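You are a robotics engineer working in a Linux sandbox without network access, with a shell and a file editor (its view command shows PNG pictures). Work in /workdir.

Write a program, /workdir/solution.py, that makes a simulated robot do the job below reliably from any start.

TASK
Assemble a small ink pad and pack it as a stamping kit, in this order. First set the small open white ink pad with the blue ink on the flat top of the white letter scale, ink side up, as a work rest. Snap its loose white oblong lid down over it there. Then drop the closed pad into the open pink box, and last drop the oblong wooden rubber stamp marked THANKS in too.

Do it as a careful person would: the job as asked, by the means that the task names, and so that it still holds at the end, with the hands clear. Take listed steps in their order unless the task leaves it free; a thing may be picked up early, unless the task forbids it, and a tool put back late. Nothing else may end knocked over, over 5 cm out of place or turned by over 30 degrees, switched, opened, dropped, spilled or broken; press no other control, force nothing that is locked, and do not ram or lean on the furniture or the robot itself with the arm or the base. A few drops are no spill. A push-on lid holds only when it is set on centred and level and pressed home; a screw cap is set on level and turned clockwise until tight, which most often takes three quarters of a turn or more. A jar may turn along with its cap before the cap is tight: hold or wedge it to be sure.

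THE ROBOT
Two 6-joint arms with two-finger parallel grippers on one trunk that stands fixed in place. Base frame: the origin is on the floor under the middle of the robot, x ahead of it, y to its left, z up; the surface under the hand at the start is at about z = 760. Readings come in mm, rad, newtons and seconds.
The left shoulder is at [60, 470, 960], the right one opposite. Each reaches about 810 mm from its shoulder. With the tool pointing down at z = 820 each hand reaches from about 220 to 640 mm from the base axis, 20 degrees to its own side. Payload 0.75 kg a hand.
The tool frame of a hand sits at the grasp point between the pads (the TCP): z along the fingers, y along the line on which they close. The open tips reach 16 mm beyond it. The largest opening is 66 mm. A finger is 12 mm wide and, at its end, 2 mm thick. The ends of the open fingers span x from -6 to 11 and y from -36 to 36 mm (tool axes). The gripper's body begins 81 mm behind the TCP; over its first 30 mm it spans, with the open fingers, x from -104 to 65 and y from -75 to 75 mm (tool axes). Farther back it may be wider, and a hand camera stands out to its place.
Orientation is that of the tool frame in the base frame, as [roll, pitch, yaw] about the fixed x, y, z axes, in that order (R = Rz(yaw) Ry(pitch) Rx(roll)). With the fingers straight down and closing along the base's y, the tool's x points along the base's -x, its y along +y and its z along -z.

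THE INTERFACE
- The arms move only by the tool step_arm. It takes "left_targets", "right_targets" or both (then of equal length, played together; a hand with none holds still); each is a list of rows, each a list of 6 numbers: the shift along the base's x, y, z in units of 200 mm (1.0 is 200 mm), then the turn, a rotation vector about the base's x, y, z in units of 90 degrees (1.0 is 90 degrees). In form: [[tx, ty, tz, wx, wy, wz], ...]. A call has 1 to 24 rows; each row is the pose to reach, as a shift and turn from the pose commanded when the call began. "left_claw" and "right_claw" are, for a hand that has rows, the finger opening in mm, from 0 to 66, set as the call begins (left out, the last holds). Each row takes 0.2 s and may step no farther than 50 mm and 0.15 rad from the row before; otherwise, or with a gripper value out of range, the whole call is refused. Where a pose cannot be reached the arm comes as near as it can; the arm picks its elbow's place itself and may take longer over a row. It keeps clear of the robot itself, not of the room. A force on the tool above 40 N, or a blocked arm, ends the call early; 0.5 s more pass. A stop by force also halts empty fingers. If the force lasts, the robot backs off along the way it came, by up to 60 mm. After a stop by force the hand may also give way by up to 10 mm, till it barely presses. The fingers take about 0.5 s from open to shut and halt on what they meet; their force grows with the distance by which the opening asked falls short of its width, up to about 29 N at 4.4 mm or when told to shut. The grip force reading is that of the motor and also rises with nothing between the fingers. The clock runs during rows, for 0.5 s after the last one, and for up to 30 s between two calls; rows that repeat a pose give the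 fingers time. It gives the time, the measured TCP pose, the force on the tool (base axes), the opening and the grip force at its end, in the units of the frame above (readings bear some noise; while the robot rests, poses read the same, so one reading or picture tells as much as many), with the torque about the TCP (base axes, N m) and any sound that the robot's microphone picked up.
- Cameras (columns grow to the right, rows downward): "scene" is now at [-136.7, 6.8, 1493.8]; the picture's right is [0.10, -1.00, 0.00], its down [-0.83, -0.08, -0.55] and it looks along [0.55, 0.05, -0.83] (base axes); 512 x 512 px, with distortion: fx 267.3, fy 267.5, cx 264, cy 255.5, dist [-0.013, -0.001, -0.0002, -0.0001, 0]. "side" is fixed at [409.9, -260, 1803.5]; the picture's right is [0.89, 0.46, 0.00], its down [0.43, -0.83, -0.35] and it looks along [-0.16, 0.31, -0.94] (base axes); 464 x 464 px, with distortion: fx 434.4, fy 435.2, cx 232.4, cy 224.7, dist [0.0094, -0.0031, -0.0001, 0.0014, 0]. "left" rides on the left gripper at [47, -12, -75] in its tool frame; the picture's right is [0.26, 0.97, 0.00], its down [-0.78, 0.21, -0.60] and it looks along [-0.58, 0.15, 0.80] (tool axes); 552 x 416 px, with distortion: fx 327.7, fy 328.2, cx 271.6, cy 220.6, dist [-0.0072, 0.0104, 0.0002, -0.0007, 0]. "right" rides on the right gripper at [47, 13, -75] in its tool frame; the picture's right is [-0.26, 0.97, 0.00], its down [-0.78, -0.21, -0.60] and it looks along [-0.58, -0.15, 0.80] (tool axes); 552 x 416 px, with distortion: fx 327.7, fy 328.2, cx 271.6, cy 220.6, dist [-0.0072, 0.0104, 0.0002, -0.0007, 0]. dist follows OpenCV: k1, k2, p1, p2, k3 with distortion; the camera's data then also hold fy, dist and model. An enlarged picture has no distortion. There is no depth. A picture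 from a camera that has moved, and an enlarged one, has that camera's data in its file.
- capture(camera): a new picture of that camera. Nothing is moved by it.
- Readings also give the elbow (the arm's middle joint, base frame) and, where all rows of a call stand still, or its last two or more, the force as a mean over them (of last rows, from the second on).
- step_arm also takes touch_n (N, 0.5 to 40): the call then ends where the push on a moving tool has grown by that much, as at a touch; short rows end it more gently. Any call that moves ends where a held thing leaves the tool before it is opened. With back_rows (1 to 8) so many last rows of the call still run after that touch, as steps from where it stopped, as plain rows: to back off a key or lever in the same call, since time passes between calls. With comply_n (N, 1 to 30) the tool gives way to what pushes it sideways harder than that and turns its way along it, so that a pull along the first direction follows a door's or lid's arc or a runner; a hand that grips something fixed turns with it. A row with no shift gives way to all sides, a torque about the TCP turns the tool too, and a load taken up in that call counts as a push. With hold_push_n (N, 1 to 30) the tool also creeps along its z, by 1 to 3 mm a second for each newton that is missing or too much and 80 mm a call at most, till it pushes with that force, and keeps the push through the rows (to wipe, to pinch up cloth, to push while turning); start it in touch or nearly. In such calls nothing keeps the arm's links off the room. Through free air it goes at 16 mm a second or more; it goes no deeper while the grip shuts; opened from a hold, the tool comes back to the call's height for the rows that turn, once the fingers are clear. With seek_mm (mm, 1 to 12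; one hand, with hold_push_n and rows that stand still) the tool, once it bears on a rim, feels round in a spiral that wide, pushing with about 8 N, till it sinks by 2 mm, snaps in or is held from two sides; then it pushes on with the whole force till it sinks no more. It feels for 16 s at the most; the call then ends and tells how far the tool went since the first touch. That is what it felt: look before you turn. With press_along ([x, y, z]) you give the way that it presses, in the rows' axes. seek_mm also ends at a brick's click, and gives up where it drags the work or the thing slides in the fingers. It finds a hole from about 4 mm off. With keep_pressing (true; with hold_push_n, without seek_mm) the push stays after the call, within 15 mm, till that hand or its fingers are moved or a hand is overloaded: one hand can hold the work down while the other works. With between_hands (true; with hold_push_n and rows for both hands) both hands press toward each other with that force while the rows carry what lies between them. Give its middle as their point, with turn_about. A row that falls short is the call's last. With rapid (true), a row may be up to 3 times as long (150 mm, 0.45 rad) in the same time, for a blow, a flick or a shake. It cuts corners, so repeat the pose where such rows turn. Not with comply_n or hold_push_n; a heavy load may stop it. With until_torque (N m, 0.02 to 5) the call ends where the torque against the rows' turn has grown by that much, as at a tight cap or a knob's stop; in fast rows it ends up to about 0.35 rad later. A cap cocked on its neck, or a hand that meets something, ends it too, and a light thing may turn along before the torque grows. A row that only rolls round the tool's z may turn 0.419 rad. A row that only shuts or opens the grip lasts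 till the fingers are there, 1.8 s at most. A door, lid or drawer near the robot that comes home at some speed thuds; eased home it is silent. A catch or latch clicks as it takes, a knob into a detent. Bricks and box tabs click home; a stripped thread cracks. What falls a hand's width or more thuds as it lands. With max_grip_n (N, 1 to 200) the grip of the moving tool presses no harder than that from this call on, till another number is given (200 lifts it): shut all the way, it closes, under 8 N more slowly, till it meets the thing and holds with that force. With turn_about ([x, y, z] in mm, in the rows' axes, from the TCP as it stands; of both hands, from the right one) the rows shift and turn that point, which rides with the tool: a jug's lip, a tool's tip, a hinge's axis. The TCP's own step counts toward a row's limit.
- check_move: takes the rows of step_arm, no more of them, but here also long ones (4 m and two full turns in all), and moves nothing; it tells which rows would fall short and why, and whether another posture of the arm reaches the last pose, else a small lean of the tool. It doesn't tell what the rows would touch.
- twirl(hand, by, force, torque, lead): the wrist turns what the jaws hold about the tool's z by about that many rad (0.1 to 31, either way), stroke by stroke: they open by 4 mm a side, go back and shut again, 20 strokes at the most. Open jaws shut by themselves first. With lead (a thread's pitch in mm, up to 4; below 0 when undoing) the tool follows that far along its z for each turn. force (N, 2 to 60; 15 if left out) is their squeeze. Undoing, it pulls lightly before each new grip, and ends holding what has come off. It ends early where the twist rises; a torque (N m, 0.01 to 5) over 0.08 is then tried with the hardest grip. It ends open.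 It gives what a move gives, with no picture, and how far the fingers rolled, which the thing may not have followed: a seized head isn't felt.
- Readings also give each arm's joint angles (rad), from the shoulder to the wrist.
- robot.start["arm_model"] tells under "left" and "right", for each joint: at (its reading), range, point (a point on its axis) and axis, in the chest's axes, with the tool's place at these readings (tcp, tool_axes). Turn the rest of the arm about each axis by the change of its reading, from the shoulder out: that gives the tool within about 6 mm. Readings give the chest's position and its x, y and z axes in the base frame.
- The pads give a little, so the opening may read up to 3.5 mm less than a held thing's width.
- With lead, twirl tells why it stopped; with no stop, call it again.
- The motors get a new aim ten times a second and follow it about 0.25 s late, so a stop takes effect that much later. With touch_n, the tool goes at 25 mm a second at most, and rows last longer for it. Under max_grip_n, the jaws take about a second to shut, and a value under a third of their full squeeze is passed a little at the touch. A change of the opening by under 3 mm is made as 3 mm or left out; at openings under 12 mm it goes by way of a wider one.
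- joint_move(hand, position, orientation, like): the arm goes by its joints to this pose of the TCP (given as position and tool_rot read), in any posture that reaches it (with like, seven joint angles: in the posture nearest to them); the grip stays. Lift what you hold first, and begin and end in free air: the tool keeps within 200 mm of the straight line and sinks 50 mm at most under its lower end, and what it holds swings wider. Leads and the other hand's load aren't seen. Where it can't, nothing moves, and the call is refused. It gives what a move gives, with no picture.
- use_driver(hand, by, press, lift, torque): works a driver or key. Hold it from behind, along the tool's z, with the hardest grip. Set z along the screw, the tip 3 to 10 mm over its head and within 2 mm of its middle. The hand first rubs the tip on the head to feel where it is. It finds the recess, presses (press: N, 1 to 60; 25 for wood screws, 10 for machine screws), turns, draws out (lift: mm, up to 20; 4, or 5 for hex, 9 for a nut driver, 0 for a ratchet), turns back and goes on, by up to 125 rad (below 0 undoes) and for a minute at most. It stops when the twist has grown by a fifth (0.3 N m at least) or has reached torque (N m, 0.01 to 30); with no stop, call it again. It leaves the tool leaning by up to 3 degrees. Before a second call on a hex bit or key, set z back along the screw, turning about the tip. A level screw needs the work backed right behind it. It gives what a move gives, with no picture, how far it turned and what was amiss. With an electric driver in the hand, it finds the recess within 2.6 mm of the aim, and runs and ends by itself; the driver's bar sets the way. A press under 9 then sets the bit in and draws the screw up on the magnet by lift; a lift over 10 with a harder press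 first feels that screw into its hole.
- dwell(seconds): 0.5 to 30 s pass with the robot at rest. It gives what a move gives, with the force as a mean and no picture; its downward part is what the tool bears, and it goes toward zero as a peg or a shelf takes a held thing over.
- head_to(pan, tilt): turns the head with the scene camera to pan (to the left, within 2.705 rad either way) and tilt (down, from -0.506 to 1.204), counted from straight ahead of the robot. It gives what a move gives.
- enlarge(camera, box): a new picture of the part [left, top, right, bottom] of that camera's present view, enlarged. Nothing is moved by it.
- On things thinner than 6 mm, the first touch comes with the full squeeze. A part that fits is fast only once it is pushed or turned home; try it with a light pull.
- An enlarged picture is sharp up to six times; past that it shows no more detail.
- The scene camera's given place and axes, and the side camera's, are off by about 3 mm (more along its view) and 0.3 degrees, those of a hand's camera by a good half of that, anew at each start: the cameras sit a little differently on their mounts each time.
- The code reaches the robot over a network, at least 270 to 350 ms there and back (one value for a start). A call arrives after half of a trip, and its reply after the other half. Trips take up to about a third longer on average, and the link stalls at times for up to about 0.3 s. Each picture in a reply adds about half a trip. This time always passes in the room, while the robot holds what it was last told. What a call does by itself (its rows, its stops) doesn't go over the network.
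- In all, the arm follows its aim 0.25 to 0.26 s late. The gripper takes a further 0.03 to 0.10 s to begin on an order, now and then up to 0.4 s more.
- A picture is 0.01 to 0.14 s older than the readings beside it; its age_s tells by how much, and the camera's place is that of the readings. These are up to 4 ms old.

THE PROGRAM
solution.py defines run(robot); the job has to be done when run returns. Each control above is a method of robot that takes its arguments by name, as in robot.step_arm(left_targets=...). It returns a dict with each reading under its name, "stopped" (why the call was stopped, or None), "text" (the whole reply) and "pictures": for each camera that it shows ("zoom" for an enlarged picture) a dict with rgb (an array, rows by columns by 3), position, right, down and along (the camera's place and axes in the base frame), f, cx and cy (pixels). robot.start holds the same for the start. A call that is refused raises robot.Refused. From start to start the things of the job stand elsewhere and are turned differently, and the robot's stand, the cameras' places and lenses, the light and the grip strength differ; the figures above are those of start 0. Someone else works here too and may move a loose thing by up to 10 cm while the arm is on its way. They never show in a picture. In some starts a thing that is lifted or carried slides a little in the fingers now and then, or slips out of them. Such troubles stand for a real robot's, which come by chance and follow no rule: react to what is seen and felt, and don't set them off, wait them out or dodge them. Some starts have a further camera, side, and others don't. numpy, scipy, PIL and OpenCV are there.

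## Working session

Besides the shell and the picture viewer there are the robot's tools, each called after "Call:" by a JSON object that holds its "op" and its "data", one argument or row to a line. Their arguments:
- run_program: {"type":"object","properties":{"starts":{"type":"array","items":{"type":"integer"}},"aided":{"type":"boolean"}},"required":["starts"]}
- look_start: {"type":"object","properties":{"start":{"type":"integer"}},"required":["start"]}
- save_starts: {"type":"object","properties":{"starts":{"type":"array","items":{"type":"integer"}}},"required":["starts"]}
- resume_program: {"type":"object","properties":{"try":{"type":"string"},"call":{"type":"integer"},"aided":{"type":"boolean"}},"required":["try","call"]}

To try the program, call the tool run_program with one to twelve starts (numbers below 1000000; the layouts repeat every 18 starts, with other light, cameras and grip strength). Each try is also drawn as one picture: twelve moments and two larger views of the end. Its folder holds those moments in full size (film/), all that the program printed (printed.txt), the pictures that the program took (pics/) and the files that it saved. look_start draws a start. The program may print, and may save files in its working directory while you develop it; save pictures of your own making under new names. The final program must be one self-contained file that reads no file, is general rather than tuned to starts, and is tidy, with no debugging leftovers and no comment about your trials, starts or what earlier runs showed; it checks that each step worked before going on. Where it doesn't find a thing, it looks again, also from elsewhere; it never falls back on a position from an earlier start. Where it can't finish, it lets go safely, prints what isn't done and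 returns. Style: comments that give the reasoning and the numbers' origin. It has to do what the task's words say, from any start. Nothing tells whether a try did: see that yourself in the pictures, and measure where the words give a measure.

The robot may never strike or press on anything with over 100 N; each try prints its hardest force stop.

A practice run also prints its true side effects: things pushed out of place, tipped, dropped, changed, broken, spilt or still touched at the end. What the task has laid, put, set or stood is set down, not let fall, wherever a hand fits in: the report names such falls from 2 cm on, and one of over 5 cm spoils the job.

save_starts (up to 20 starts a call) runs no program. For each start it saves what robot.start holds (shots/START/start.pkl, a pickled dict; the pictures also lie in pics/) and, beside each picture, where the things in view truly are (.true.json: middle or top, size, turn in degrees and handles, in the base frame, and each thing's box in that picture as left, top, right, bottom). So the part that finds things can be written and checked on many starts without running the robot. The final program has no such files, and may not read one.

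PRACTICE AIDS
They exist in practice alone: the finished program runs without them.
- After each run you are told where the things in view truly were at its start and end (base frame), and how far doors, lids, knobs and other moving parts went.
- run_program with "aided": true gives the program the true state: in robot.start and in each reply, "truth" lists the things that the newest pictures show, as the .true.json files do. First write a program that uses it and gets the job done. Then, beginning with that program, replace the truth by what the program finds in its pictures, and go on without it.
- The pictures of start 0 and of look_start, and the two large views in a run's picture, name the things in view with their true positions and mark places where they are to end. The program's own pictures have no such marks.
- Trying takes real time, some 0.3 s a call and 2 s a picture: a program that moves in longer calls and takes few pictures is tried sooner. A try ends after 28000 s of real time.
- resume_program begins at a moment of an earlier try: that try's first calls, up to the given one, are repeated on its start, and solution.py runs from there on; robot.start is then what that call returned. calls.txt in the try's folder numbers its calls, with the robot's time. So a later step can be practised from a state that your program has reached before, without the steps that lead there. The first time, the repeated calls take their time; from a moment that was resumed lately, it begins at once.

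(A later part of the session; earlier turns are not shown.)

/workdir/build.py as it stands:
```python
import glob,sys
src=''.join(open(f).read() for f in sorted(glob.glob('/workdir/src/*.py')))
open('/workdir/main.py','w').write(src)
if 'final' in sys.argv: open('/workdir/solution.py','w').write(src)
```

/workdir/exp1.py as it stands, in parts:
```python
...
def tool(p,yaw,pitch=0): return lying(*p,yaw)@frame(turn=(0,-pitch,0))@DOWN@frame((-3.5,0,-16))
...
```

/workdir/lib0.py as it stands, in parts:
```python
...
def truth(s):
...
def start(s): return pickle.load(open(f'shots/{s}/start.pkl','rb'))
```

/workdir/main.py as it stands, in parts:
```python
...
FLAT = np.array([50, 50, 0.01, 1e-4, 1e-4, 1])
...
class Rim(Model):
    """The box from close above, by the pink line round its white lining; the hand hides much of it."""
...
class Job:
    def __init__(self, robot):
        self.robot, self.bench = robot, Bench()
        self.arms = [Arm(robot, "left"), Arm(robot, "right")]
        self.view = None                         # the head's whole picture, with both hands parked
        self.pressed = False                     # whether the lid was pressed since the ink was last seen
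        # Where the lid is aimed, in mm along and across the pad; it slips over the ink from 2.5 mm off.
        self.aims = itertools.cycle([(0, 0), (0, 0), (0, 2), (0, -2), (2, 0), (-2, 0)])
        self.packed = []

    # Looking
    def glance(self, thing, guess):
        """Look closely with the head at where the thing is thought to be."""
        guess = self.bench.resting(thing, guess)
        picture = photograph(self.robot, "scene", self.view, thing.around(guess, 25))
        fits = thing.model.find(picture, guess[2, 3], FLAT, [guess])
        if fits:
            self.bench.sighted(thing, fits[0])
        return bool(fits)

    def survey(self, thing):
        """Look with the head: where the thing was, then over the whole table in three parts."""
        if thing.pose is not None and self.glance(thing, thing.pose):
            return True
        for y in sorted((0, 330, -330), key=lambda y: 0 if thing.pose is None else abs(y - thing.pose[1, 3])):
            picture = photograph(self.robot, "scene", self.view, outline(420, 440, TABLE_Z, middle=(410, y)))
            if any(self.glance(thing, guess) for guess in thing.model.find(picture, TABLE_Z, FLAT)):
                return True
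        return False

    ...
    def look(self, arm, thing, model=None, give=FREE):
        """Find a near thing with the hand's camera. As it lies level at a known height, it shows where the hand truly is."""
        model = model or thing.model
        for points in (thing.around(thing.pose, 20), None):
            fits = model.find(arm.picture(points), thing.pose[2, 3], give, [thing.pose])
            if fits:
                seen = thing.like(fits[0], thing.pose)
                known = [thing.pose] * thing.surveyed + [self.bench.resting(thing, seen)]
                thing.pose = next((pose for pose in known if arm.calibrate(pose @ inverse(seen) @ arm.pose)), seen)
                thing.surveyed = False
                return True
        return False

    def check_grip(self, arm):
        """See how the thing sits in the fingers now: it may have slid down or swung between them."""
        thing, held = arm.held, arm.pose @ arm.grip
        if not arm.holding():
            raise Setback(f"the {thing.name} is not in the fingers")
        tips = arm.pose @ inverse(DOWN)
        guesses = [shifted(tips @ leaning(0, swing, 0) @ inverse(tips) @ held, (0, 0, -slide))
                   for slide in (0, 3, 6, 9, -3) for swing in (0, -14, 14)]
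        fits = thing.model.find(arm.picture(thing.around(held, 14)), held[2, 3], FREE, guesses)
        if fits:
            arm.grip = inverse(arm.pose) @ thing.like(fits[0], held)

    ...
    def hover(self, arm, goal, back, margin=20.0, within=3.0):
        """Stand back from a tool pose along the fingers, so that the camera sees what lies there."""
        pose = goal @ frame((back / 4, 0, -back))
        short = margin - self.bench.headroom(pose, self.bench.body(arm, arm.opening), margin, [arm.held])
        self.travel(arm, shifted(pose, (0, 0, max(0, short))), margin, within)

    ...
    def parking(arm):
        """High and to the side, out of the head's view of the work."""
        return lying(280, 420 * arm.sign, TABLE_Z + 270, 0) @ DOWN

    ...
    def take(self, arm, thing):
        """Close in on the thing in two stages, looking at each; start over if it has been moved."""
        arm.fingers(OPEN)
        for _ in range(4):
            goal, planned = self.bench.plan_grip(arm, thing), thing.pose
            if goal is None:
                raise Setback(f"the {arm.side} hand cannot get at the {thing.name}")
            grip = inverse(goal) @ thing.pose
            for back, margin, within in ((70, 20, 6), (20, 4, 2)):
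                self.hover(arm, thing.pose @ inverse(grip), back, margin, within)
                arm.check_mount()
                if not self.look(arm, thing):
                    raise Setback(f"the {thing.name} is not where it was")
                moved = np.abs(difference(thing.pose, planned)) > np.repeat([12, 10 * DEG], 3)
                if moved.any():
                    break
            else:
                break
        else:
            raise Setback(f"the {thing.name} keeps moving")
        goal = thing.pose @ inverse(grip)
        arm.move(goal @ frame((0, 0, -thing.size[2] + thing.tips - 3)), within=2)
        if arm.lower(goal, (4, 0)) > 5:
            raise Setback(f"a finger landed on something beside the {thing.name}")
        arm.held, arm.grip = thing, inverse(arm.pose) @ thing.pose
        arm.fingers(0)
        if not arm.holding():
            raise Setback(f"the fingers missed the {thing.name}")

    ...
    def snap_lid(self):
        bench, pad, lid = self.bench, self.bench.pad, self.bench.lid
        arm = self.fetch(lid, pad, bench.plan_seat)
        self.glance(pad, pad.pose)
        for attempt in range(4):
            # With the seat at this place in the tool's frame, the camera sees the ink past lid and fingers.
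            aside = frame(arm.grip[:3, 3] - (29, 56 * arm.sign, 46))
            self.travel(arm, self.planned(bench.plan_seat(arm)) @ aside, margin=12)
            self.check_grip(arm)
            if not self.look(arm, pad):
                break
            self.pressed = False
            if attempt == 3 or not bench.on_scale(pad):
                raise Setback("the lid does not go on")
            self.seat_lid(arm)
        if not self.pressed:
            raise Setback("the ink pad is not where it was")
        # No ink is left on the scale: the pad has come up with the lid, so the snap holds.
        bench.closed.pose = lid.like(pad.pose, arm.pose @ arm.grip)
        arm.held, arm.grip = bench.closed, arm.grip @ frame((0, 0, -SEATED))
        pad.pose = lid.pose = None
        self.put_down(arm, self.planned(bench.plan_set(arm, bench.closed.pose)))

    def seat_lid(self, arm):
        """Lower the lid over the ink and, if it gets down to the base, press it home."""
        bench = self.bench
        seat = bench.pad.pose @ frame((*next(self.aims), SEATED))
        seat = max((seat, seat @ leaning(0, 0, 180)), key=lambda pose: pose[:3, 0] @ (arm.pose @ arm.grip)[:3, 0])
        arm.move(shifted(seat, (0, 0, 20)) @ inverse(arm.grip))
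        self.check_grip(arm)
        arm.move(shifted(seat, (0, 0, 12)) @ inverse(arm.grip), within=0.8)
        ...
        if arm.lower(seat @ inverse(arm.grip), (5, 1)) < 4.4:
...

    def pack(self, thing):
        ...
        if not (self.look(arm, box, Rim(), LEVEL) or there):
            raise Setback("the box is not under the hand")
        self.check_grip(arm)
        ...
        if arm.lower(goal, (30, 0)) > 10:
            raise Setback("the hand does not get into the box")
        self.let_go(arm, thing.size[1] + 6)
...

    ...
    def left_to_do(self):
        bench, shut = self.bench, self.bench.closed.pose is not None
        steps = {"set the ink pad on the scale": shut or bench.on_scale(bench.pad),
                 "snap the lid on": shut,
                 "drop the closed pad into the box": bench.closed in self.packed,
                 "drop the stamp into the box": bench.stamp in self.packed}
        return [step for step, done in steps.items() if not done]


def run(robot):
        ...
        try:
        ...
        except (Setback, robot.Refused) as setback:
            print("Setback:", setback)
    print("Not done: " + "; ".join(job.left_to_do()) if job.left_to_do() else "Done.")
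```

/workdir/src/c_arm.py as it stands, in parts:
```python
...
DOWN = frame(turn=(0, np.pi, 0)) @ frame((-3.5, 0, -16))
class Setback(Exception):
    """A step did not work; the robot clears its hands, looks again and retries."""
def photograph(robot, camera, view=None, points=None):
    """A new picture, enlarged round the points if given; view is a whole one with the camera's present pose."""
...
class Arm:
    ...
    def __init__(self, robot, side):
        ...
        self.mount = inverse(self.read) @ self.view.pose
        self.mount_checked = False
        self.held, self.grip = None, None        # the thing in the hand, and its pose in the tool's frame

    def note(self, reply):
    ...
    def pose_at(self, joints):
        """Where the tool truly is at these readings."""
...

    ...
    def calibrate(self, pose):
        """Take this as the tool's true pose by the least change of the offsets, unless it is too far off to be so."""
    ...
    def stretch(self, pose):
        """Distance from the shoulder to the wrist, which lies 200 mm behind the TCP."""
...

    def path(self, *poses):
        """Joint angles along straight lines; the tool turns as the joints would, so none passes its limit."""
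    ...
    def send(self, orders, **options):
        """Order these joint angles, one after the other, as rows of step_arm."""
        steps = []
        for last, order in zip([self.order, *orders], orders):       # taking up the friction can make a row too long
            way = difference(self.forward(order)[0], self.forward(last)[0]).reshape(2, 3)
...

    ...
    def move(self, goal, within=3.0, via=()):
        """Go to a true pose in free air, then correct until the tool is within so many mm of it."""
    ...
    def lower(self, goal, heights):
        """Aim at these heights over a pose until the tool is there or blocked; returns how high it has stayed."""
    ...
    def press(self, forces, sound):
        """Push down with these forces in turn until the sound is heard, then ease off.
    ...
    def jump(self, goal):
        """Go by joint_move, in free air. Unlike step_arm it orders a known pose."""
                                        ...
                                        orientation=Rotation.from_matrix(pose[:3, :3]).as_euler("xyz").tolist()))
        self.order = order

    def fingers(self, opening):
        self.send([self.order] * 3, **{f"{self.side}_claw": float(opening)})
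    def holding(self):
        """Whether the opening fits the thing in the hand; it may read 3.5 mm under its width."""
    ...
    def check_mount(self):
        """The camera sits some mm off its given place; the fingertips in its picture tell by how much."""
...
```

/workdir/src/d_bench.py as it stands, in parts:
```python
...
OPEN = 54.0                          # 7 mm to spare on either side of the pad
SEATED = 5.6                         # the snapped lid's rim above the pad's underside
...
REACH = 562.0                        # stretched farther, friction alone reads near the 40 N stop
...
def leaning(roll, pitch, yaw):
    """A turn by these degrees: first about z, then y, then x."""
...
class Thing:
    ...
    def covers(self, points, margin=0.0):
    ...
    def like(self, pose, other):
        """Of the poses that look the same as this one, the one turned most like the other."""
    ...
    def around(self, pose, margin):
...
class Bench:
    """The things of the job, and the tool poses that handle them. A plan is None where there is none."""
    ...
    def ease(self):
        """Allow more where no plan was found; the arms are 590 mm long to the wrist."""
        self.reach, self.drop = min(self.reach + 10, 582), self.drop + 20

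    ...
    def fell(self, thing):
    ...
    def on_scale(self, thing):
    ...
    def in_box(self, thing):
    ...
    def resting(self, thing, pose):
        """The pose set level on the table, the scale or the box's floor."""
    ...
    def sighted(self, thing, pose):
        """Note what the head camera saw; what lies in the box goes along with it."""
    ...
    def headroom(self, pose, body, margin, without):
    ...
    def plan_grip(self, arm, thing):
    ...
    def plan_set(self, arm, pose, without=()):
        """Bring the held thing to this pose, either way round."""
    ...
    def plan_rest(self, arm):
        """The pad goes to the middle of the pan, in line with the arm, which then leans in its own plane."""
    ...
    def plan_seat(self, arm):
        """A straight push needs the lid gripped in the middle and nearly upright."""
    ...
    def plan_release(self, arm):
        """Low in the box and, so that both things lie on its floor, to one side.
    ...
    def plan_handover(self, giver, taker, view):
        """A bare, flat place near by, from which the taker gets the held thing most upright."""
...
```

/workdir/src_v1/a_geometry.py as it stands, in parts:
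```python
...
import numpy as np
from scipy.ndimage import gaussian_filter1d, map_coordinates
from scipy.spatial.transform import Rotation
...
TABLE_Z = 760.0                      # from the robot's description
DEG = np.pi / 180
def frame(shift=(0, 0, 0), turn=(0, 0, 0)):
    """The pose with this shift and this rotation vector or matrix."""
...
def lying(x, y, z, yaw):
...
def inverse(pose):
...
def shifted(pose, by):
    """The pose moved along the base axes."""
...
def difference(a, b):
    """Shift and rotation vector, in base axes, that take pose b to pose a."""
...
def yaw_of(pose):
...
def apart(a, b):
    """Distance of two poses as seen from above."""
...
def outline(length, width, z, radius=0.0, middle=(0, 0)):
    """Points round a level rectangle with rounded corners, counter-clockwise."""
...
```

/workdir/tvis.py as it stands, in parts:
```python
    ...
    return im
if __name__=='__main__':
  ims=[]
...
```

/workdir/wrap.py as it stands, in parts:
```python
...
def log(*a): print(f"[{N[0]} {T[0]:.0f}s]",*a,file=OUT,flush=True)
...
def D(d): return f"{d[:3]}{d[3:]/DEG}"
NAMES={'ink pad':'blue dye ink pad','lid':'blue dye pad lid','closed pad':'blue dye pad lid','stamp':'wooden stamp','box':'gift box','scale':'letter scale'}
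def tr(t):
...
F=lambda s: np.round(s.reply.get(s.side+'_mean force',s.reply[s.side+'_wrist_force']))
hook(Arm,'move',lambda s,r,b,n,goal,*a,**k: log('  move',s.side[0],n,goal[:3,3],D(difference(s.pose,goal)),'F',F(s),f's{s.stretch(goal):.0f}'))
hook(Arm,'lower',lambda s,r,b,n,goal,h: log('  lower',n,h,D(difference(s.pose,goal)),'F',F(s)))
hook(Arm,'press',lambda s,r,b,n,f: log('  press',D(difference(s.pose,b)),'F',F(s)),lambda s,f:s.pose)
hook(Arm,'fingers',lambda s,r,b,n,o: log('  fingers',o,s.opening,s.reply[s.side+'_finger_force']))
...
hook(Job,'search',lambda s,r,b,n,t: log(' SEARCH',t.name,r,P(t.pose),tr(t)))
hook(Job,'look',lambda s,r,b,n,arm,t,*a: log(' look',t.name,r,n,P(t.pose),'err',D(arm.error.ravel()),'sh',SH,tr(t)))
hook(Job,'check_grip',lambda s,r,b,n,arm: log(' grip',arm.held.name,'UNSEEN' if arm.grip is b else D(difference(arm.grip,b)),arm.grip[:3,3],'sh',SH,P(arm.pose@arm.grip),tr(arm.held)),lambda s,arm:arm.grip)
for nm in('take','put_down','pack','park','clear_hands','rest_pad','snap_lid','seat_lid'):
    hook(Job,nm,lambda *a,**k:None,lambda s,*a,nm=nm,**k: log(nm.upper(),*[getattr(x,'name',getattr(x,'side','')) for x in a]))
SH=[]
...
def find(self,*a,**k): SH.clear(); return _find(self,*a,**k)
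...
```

```bash
cd /workdir && sed -i 's/Allow more where no plan was found; the arms are 590 mm long to the wrist./Allow more where no plan was found; a straight arm would be 606 mm long./' src/d_bench.py && cat > src/e_job.py <<'E'


# ---------------------------------------------------------------------------
# The job goes in rounds: clear the hands, look at the table, do the next
# step. So each step is checked before the next, and a setback costs a round.
# ---------------------------------------------------------------------------

class Job:
    def __init__(self, robot):
        self.robot, self.bench = robot, Bench()
        self.arms = [Arm(robot, "left"), Arm(robot, "right")]
        self.view = None                         # the head's whole picture, with both hands parked
        self.covered = False                     # whether the lid has been on the pad since the ink was last seen
        # Where the lid is aimed, in mm along and across the pad; it slips over the ink from 2.5 mm off.
        self.aims = itertools.cycle([(0, 0), (0, 0), (0, 2), (0, -2), (2, 0), (-2, 0)])
        self.packed = []

    # Looking

    def glance(self, thing, guess):
        """Look closely with the head at where the thing is thought to be."""
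        guess = self.bench.resting(thing, guess)
        picture = photograph(self.robot, "scene", self.view, thing.around(guess, 25))
        fits = list(filter(self.bench.in_front, thing.model.find(picture, guess[2, 3], FLAT, [guess])))
        if fits:
            self.bench.sighted(thing, fits[0])
        return bool(fits)

    def survey(self, thing):
        """Look with the head: where the thing was, then over the whole table in three parts."""
        if thing.pose is not None and self.glance(thing, thing.pose):
            return True
        for y in sorted((0, 330, -330), key=lambda y: 0 if thing.pose is None else abs(y - thing.pose[1, 3])):
            picture = photograph(self.robot, "scene", self.view, outline(420, 440, TABLE_Z, middle=(410, y)))
            if any(self.glance(thing, guess) for guess in filter(self.bench.in_front, thing.model.find(picture, TABLE_Z, FLAT))):
                return True
        return False

    def search(self, thing):
        """Look from above with the hands, also behind and into the box."""
        bench = self.bench
        places = [(x, y) for x in (380, 240) for y in (130, -130, 420, -420)]
        likely = next((known.pose[:2, 3] for known in (thing, bench.box) if known.pose is not None), (400, 0))
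        places += [] if bench.box.pose is None else [bench.box.pose[:2, 3] - (50, 0)]
        for x, y in sorted(places, key=lambda place: np.hypot(*np.add(place, (70, 0)) - likely)):
            arm, goal = self.arms[int(y < 0)], lying(x, y, TABLE_Z + 230, 0) @ DOWN
            if arm.stretch(goal) < REACH:
                self.travel(arm, goal, within=10)
                for pose in filter(bench.in_front, thing.model.find(arm.picture(), TABLE_Z, thing.model.give)):
                    thing.pose, thing.surveyed = bench.resting(thing, thing.like(pose, thing.pose)), False
                    return True
        return False

    def take_stock(self):
        """Find all that is not packed yet; returns the things that do not show."""
        bench, pad, lid = self.bench, self.bench.pad, self.bench.lid
        self.view = photograph(self.robot, "scene")
        parts = [pad, lid] if bench.closed.pose is None else [bench.closed]
        missing = [thing for thing in (bench.box, bench.scale, *parts, bench.stamp)
                   if thing not in self.packed and not self.survey(thing)]
        if pad not in missing:
            self.covered = False
        elif pad.pose is not None and lid not in missing:
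            if apart(lid.pose, pad.pose) < 20:   # the lid lies on it, snapped or not: lifting it will tell
                pad.pose, self.covered = lying(*lid.pose[:2, 3], pad.pose[2, 3], yaw_of(lid.pose)), True
            elif self.covered:                   # the ink has gone along with the lid
                bench.shut(lid.pose)
            if self.covered:
                missing.remove(pad)
        return [thing for thing in missing if not self.search(thing)]

    def look(self, arm, thing, model=None):
        """Find a near thing with the hand's camera. As it lies level at a known height, it shows where the hand truly is."""
        model = model or thing.model
        for points in (thing.around(thing.pose, 20), None):
            fits = [pose for pose in model.find(arm.picture(points), thing.pose[2, 3], model.give, [thing.pose])
                    if apart(pose, thing.pose) < 150]
            if fits:
                seen = thing.like(fits[0], thing.pose)
                known = [thing.pose] * thing.surveyed + [self.bench.resting(thing, seen)]
                thing.pose = next((pose for pose in known if arm.calibrate(pose @ inverse(seen) @ arm.pose)), seen)
                thing.surveyed = False
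                return True
        return False

    def check_grip(self, arm):
        """See how the thing sits in the fingers now: it may have slid down or swung between them."""
        thing, held = arm.held, arm.pose @ arm.grip
        if not arm.holding():
            raise Setback(f"the {thing.name} is not in the fingers")
        tips = arm.pose @ inverse(DOWN)
        guesses = [shifted(tips @ leaning(0, swing, 0) @ inverse(tips) @ held, (0, 0, -slide))
                   for slide in (0, 3, 6, 9, -3) for swing in (0, -14, 14)]
        fits = thing.model.find(arm.picture(thing.around(held, 14)), held[2, 3], thing.model.give, guesses)
        if fits:
            arm.grip = inverse(arm.pose) @ thing.like(fits[0], held)

    # Handling

    def travel(self, arm, goal, margin=20.0, within=3.0):
        """Keep the margin from all on the table, but carry things no higher than need be; the other hand makes way."""
        for other in self.arms:
            if other is not arm and apart(other.pose, self.parking(other)) > 50:
                self.park(other)
        body = self.bench.body(arm, arm.opening)
        poses = [arm.pose_at(joints) for joints in arm.path(goal)]
        heights = np.array([pose[2, 3] for pose in poses])
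        clear = heights + margin - [self.bench.headroom(pose, body, margin, [arm.held]) for pose in poses]
        levels = np.maximum(maximum_filter1d(clear, 3), heights.min() if arm.held else heights)
        arm.move(goal, within, [shifted(pose, (0, 0, lift)) for pose, lift in zip(poses, levels - heights)])

    def hover(self, arm, goal, back, margin=20.0, within=3.0):
        """Stand back from a tool pose along the fingers, so that the camera sees what lies there."""
        pose = goal @ frame((back / 4, 0, -back))
        short = margin - self.bench.headroom(pose, self.bench.body(arm, arm.opening), margin, [arm.held])
        self.travel(arm, shifted(pose, (0, 0, max(0, short))), margin, within)

    def approach(self, arm, base, plan, back):
        """Bring the held thing over the scale or the box, and follow if that has been moved meanwhile."""
        for _ in range(3):
            expected = base.pose
            self.hover(arm, self.planned(plan(arm)), back, within=6)
            self.survey(base)
            if apart(base.pose, expected) < 10:
                return
        raise Setback(f"the {base.name} keeps moving")

    @staticmethod
    def parking(arm):
        """High and to the side, out of the head's view of the work."""
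        return lying(280, 420 * arm.sign, TABLE_Z + 270, 0) @ DOWN

    def park(self, arm):
        if arm.pose[2, 3] < TABLE_Z + 200:
            self.travel(arm, self.parking(arm), within=30)
        if not arm.parked:
            arm.jump(self.parking(arm))

    def planned(self, goal):
        if goal is None:
            self.bench.ease()
            raise Setback("no hand gets to the place")
        return goal

    def take(self, arm, thing):
        """Close in on the thing in two stages, looking at each; start over if it has been moved."""
        arm.fingers(OPEN)
        for _ in range(4):
            planned = thing.pose
            grip = inverse(self.planned(self.bench.plan_grip(arm, thing))) @ planned
            for back, margin, within in ((70, 20, 6), (20, 4, 2)):
                self.hover(arm, thing.pose @ inverse(grip), back, margin, within)
                arm.check_mount()
                if not self.look(arm, thing):
                    raise Setback(f"the {thing.name} is not where it was")
                if np.any(np.abs(difference(thing.pose, planned)) > np.repeat([12, 10 * DEG], 3)):
                    break
            else:
                break
        else:
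            raise Setback(f"the {thing.name} keeps moving")
        goal = thing.pose @ inverse(grip)
        arm.move(goal @ frame((0, 0, -thing.size[2] + thing.tips - 3)), within=2)
        if arm.lower(goal, (4, 0, -3)) > 5:
            raise Setback(f"a finger landed on something beside the {thing.name}")
        arm.held, arm.grip = thing, inverse(arm.pose) @ thing.pose
        arm.fingers(0)
        if not arm.holding():
            raise Setback(f"the fingers missed the {thing.name}")

    def let_go(self, arm, opening):
        thing, arm.held = arm.held, None
        thing.pose, thing.surveyed = self.bench.resting(thing, arm.pose @ arm.grip), False
        arm.fingers(opening)

    def put_down(self, arm, goal):
        """Set the held thing down gently; aiming 4 mm too deep makes sure that it touches."""
        place = self.bench.resting(arm.held, goal @ arm.grip)
        self.travel(arm, shifted(goal, (0, 0, 20)))
        self.check_grip(arm)
        arm.lower(shifted(place, (0, 0, -4)) @ inverse(arm.grip), (10, 5, 0))
        self.let_go(arm, OPEN)

    def fetch(self, thing, toward, plan):
        """Take the thing; returns the hand if there is a plan for it, else sets it down where it is better to take."""
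        bench = self.bench
        near, far = sorted(self.arms, key=lambda arm: np.hypot(*(arm.shoulder - toward.pose[:3, 3])[:2]))
        arm = far if bench.plan_grip(near, thing) is None else near
        self.take(arm, thing)
        if plan(arm) is not None:
            return arm
        if thing in self.relayed:
            bench.ease()
        self.relayed.append(thing)
        self.put_down(arm, self.planned(bench.plan_handover(arm, near, self.view)))
        return None

    def clear_hands(self):
        """Put back whatever is still held, and park."""
        bench = self.bench
        for arm in self.arms:
            if arm.held:
                arm.note(self.robot.dwell(seconds=0.5))
                if arm.holding():
                    back = bench.plan_set(arm, bench.resting(arm.held, arm.held.pose), [bench.pad] * self.covered)
                    self.put_down(arm, self.planned(back if back is not None else bench.plan_handover(arm, arm, self.view)))
                else:
                    bench.fell(arm.held)
                    self.let_go(arm, OPEN)
        for arm in sorted(self.arms, key=lambda arm: arm.pose[2, 3]):
            self.park(arm)

    # The steps

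    def rest_pad(self, arm):
        self.approach(arm, self.bench.scale, self.bench.plan_rest, 20)
        self.put_down(arm, self.planned(self.bench.plan_rest(arm)))

    def snap_lid(self, arm):
        bench, pad = self.bench, self.bench.pad
        self.glance(pad, pad.pose)
        for attempt in range(4):
            # With the seat at this place in the tool's frame, the camera sees the ink past lid and fingers.
            aside = frame(arm.grip[:3, 3] - (29, 56 * arm.sign, 46))
            self.travel(arm, self.planned(bench.plan_seat(arm)) @ aside, margin=12)
            self.check_grip(arm)
            if not self.look(arm, pad):
                break
            self.covered = False
            if attempt == 3 or not bench.on_scale(pad):
                raise Setback("the lid does not go on")
            self.seat_lid(arm)
        if not self.covered:
            raise Setback("the ink pad is not where it was")
        # No ink is left on the scale: the pad has come up with the lid, so the snap holds.
        bench.shut(bench.lid.like(pad.pose, arm.pose @ arm.grip))
        arm.held, arm.grip = bench.closed, arm.grip @ frame((0, 0, -SEATED))
        self.put_down(arm, self.planned(bench.plan_set(arm, bench.closed.pose)))

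    def seat_lid(self, arm):
        """Lower the lid over the ink and, if it gets down to the base, press it home."""
        seat = self.bench.pad.pose @ frame((*next(self.aims), SEATED))
        seat = self.bench.pad.like(seat, arm.pose @ arm.grip)
        arm.move(shifted(seat, (0, 0, 20)) @ inverse(arm.grip))
        self.check_grip(arm)
        arm.move(shifted(seat, (0, 0, 12)) @ inverse(arm.grip), within=0.8)
        # The lid rests 1.7 mm above its seat on the base, 7 mm above it on the ink.
        if arm.lower(seat @ inverse(arm.grip), (5, 1)) < 4.4:
            self.covered = True
            arm.press((7, 14, 21, 28), "snap")

    def pack(self, arm):
        bench, box, thing = self.bench, self.bench.box, arm.held
        self.approach(arm, box, bench.plan_release, 130)
        if not (self.look(arm, box, Rim()) or box.surveyed):
            raise Setback("the box is not under the hand")
        self.check_grip(arm)
        goal = self.planned(bench.plan_release(arm))
        above = max(0, TABLE_Z + box.size[2] + 12 - (goal @ arm.grip)[2, 3])
        self.travel(arm, shifted(goal, (0, 0, above)), margin=8, within=2)
        if arm.lower(goal, above * np.array([0.75, 0.5, 0.25, 0])) > 10:
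            raise Setback("the hand does not get into the box")
        self.let_go(arm, thing.size[1] + 6)
        self.hover(arm, arm.pose, 90, within=10)
        arm.fingers(OPEN)
        if self.look(arm, thing) and bench.in_box(thing):
            self.packed.append(thing)

    def left_to_do(self):
        bench, shut = self.bench, self.bench.closed.pose is not None
        steps = [("set the ink pad on the scale", shut or bench.on_scale(bench.pad),
                  (bench.pad, bench.scale, bench.plan_rest, self.rest_pad)),
                 ("snap the lid on", shut, (bench.lid, bench.pad, bench.plan_seat, self.snap_lid)),
                 ("drop the closed pad into the box", bench.closed in self.packed,
                  (bench.closed, bench.box, bench.plan_release, self.pack)),
                 ("drop the stamp into the box", bench.stamp in self.packed,
                  (bench.stamp, bench.box, bench.plan_release, self.pack))]
        return {words: step for words, done, step in steps if not done}

    def work(self):
        """One round: see how things stand and do the first step that is left."""
        missing = self.take_stock()
        self.packed += [thing for thing in (self.bench.closed, self.bench.stamp)
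                        if thing not in self.packed and self.bench.in_box(thing)]
        for thing, base, plan, step in self.left_to_do().values():
            if thing in missing or base in missing or self.bench.box.pose is None:
                raise Setback("not to be seen: " + ", ".join(thing.name for thing in missing))
            arm = self.fetch(thing, base, plan)
            if arm:
                step(arm)
            return


def run(robot):
    job = Job(robot)
    robot.head_to(pan=0, tilt=0.95)              # the table's working part in the middle of the picture
    for rounds_left in range(20, -3, -1):        # six are needed at most without setbacks; the last only clear the hands
        try:
            job.clear_hands()
            if rounds_left <= 0 or not job.left_to_do():
                break
            job.work()
        except (Setback, robot.Refused) as setback:
            print("Setback:", setback)
    print("Not done: " + "; ".join(job.left_to_do()) if job.left_to_do() else "Done.")
E
python3 - <<'E'
f='/workdir/src/e_job.py'; s=open(f).read()
s=s.replace("        self.packed = []\n","        self.packed, self.relayed = [], []\n")
open(f,'w').write(s)
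f='/workdir/src/a_geometry.py'; s=open(f).read()
s=s.replace("gaussian_filter1d, map_coordinates","gaussian_filter1d, map_coordinates, maximum_filter1d")
open(f,'w').write(s)
f='/workdir/src/c_arm.py'; s=open(f).read()
s=s.replace('''        self.mount_checked = False
''','''        self.mount_checked = self.parked = False
''')
s=s.replace('''        steps = []
        for last''','''        steps, self.parked = [], False
        for last''')
s=s.replace('''        self.order = order

    def fingers''','''        self.order, self.parked = order, True

    def fingers''')
open(f,'w').write(s)
f='/workdir/wrap.py'; s=open(f).read()
s=s.replace("D(arm.error.ravel())","D(difference(arm.pose,arm.read)),'new',D(difference(arm.pose,b)),'j5 %.2f'%arm.joints[4]")
s=s.replace("'sh',SH,tr(t)))\nhook(Job,'check_grip'","'sh',SH,tr(t)),lambda s,arm,*a:arm.pose)\nhook(Job,'check_grip'")
s=s.replace("lambda s,r,b,n,f: log('  press',D(difference(s.pose,b)),'F',F(s)),lambda s,f:s.pose)","lambda s,r,b,n,*f: log('  press',n-1,D(difference(s.pose,b)),'F',F(s)),lambda s,*f:s.pose)")
s=s.replace("log('  lower',n,h,","log('  lower',n,").replace("'take','put_down','pack','park','clear_hands',","'take','put_down','pack','work',")
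open(f,'w').write(s)
E
cat > t7.py <<'E'
import sys,time; from main import *
import lib0
np.set_printoptions(linewidth=200,suppress=True,precision=0)
def setup(s):
    class R: start=lib0.start(s)
    T=lib0.truth(s); b=Bench(); L,Rr=Arm(R,'left'),Arm(R,'right')
    for t,n,o in((b.pad,'blue dye ink pad',90),(b.lid,'blue dye pad lid',90),(b.stamp,'wooden stamp',0),(b.box,'gift box',0),(b.scale,'letter scale',90)):
        t.pose=lying(*T[n]['centre'][:2],760,(T[n]['yaw']+o)*DEG)
    return R,b,L,Rr
def desc(a,tool,ref):
    if tool is None: return 'NONE'
    r=inverse(ref)@tool@inverse(DOWN); z=r[:3,2]
    return f"{a.side[0]}{r[:3,3]} p{np.degrees(np.arcsin(z[0])):.0f} r{np.degrees(np.arcsin(z[1])):.0f} s{a.stretch(tool):.0f}"
def take(b,a,t):
    g=b.plan_grip(a,t); d=desc(a,g,t.pose)
    if g is not None: a.held,a.grip=t,inverse(g)@t.pose
    return d
if __name__=='__main__':
  for s in (map(int,sys.argv[1:]) if sys.argv[1:] else range(18)):
    t0=time.time(); R,b,L,Rr=setup(s); out=[]
    class V:
        @staticmethod
        def bare(p): return p[:,0].min()>b.scale.pose[0,3]-150 and p[:,0].max()<b.scale.pose[0,3]+135 and not np.any(b.scale.covers(p)&(p[:,0]<b.scale.pose[0,3]-72))
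    take(b,L,b.pad); g=b.plan_rest(L); b.pad.pose=g@L.grip; L.held=None
    out.append('lid '+take(b,L,b.lid))
    if L.held and b.plan_seat(L) is None:
        g=b.plan_handover(L,L,V); b.lid.pose=b.resting(b.lid,g@L.grip); L.held=None
        out.append(f"relay {b.lid.pose[:2,3]} "+take(b,L,b.lid)[-12:]); assert b.plan_seat(L) is not None
    b.shut(b.pad.pose); L.held=None
    take(b,L,b.closed); a=L; g=b.plan_release(L)
    if g is None:
        g=b.plan_handover(L,Rr,V)
        if g is None: print(s,out,'NO HANDOVER'); continue
        b.closed.pose=b.resting(b.closed,g@L.grip); L.held=None; out.append(f"relay {b.closed.pose[:2,3]} s{L.stretch(g):.0f} "+take(b,Rr,b.closed)[-12:]); a=Rr; g=b.plan_release(Rr)
    out.append('pad '+desc(a,g,b.box.pose))
    if g is not None: b.closed.pose=b.resting(b.closed,g@a.grip)
    a.held=None; take(b,Rr,b.stamp); g=b.plan_release(Rr); out.append('stamp '+desc(Rr,g,b.box.pose))
    print(s,' | '.join(out).replace('.','').replace('  ',' '),f"{time.time()-t0:.0f}s")
E
export OMP_NUM_THREADS=1; python3 build.py; (python3 t7.py 0 1 2 3 4 5 6 7 8 > /tmp/o1 2>&1 & python3 t7.py 9 10 11 12 13 14 15 16 17 > /tmp/o2 2>&1; wait; cat /tmp/o1 /tmp/o2)
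```

```text
0 lid l[ 0 -0 3] p-8 r4 s558 | relay [280  0] s523 p0 r-0 s521 | pad r[ 0 20 31] p-0 r-15 s502 | stamp r[ -0 -19 31] p0 r15 s495 5s
1 lid l[0 0 2] p-24 r0 s533 | relay [380 320] p0 r-0 s356 | relay [260  0] s514 p0 r-0 s514 | pad r[-20  0 31] p15 r-0 s477 | stamp r[23 -0 31] p-15 r0 s524 14s
2 lid l[0 0 2] p-24 r0 s533 | relay [380 320] p0 r-0 s356 | relay [260  0] s515 ] p0 r0 s514 | pad r[20 0 31] p-15 r0 s480 | stamp r[-23  0 31] p15 r-0 s526 14s
3 lid l[0 0 3] p-32 r0 s547 | relay [320 20] ] p0 r0 s523 | relay [320 20] s522 p-8 r-0 s528 | pad r[ 1 -20 32] p2 r15 s508 | stamp r[ 0 23 31] p0 r-15 s548 13s
4 lid l[0 0 3] p-32 r0 s560 | relay [360 260] ] p0 r0 s370 | relay [260 -20] s533 p0 r-0 s496 | pad r[ 0 20 31] p-0 r-15 s469 | stamp r[ -0 -19 31] p0 r15 s423 18s
5 lid l[ 8 -0 5] p-8 r8 s553 | relay [340 300] ] p0 r0 s332 | pad l[-20 -1 44] p14 r-20 s534 | stamp r[23 -0 31] p-15 r0 s523 8s
6 lid l[0 0 2] p-24 r0 s533 | relay [320 20] ] p0 r0 s523 | pad l[ 1 -20 44] p20 r14 s553 | stamp r[ 0 23 31] p0 r-15 s479 8s
7 lid l[0 0 2] p-8 r0 s533 | pad l[20 0 37] p-19 r0 s555 | stamp r[-19  0 31] p15 r-0 s531 1s
8 lid l[0 0 2] p-24 r0 s533 | relay [340 320] p0 r-0 s320 | pad l[20 0 31] p-15 r0 s559 | stamp r[-19  0 31] p15 r-0 s461 8s
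9 lid l[8 0 2] p-16 r0 s555 | relay [440 320] p0 r-0 s412 | pad l[-20 -1 44] p14 r-20 s536 | stamp r[23 0 31] p-15 r0 s502 8s
10 lid l[0 0 2] p-24 r0 s533 | relay [360 320] p0 r-0 s338 | pad l[-1 20 39] p-10 r-15 s557 | stamp r[ 0 -23 31] p0 r15 s480 9s
11 lid l[ 8 -0 6] p-8 r8 s553 | relay [300 20] ] p0 r0 s514 | relay [260 20] s496 ] p0 r0 s533 | pad r[ 0 20 31] p-0 r-15 s495 | stamp r[ 0 -23 31] p0 r15 s520 13s
12 lid l[0 0 3] p-40 r0 s549 | relay [300 260] ] p0 r0 s323 | relay [260 -20] s533 ] p0 r0 s496 | pad r[-0 20 31] p0 r-15 s477 | stamp r[ 0 -19 31] p0 r15 s458 17s
13 lid l[-0 0 2] p-16 r0 s551 | pad l[-20 -1 39] p15 r-10 s548 | stamp r[23 0 31] p-15 r0 s496 2s
14 lid l[16 0 3] p-32 r0 s557 | relay [320 340] ] p0 r0 s294 | pad l[20 -0 31] p-15 r0 s545 | stamp r[-23 -0 31] p15 r-0 s551 8s
15 lid l[0 0 3] p-32 r0 s547 | relay [320 320] ] p0 r0 s304 | relay [320 20] s523 ] p0 r0 s558 | pad r[20 0 31] p-15 r0 s488 | stamp r[-19 -0 31] p15 r-0 s445 12s
16 lid l[0 0 2] p-24 r0 s533 | relay [400 320] p0 r-0 s374 | pad l[ 0 -20 31] p0 r15 s562 | stamp r[-0 19 31] p0 r-15 s457 8s
17 lid l[0 0 2] p-24 r0 s533 | relay [300 20] p0 r-0 s514 | relay [260 20] s496 ] p0 r0 s533 | pad r[ 0 20 31] p-0 r-15 s439 | stamp r[ 0 -19 31] p0 r15 s396 11s
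```

```bash
cd /workdir && python3 - <<'E'
f='/workdir/src/e_job.py'; s=open(f).read()
s=s.replace('''    def planned(self, goal):
        if goal is None:
            self.bench.ease()
            raise''','''    @staticmethod
    def planned(goal):
        if goal is None:
            raise''')
a=s.index('        arm = far if bench.plan_grip(near'); b=s.index('    def clear_hands')
s=s[:a]+'''        arm = next((arm for arm in (near, far) if bench.plan_grip(arm, thing) is not None), None)
        if arm is None:
            bench.ease()
            raise Setback(f"no hand gets at the {thing.name}")
        self.take(arm, thing)
        if plan(arm) is not None:
            return arm
        place = bench.plan_handover(arm, near, self.view)
        if place is None or thing in self.relayed:
            bench.ease()
        self.relayed.append(thing)
        self.put_down(arm, self.planned(place))
        return None

'''+s[b:]
open(f,'w').write(s)
f='/workdir/src/d_bench.py'; s=open(f).read()
s=s.replace("self.drop + 20","self.drop + 9")
open(f,'w').write(s)
E
python3 build.py; cat solution.py
```

```text
import sys; sys.path.insert(0,'/workdir')
from wrap import run
```

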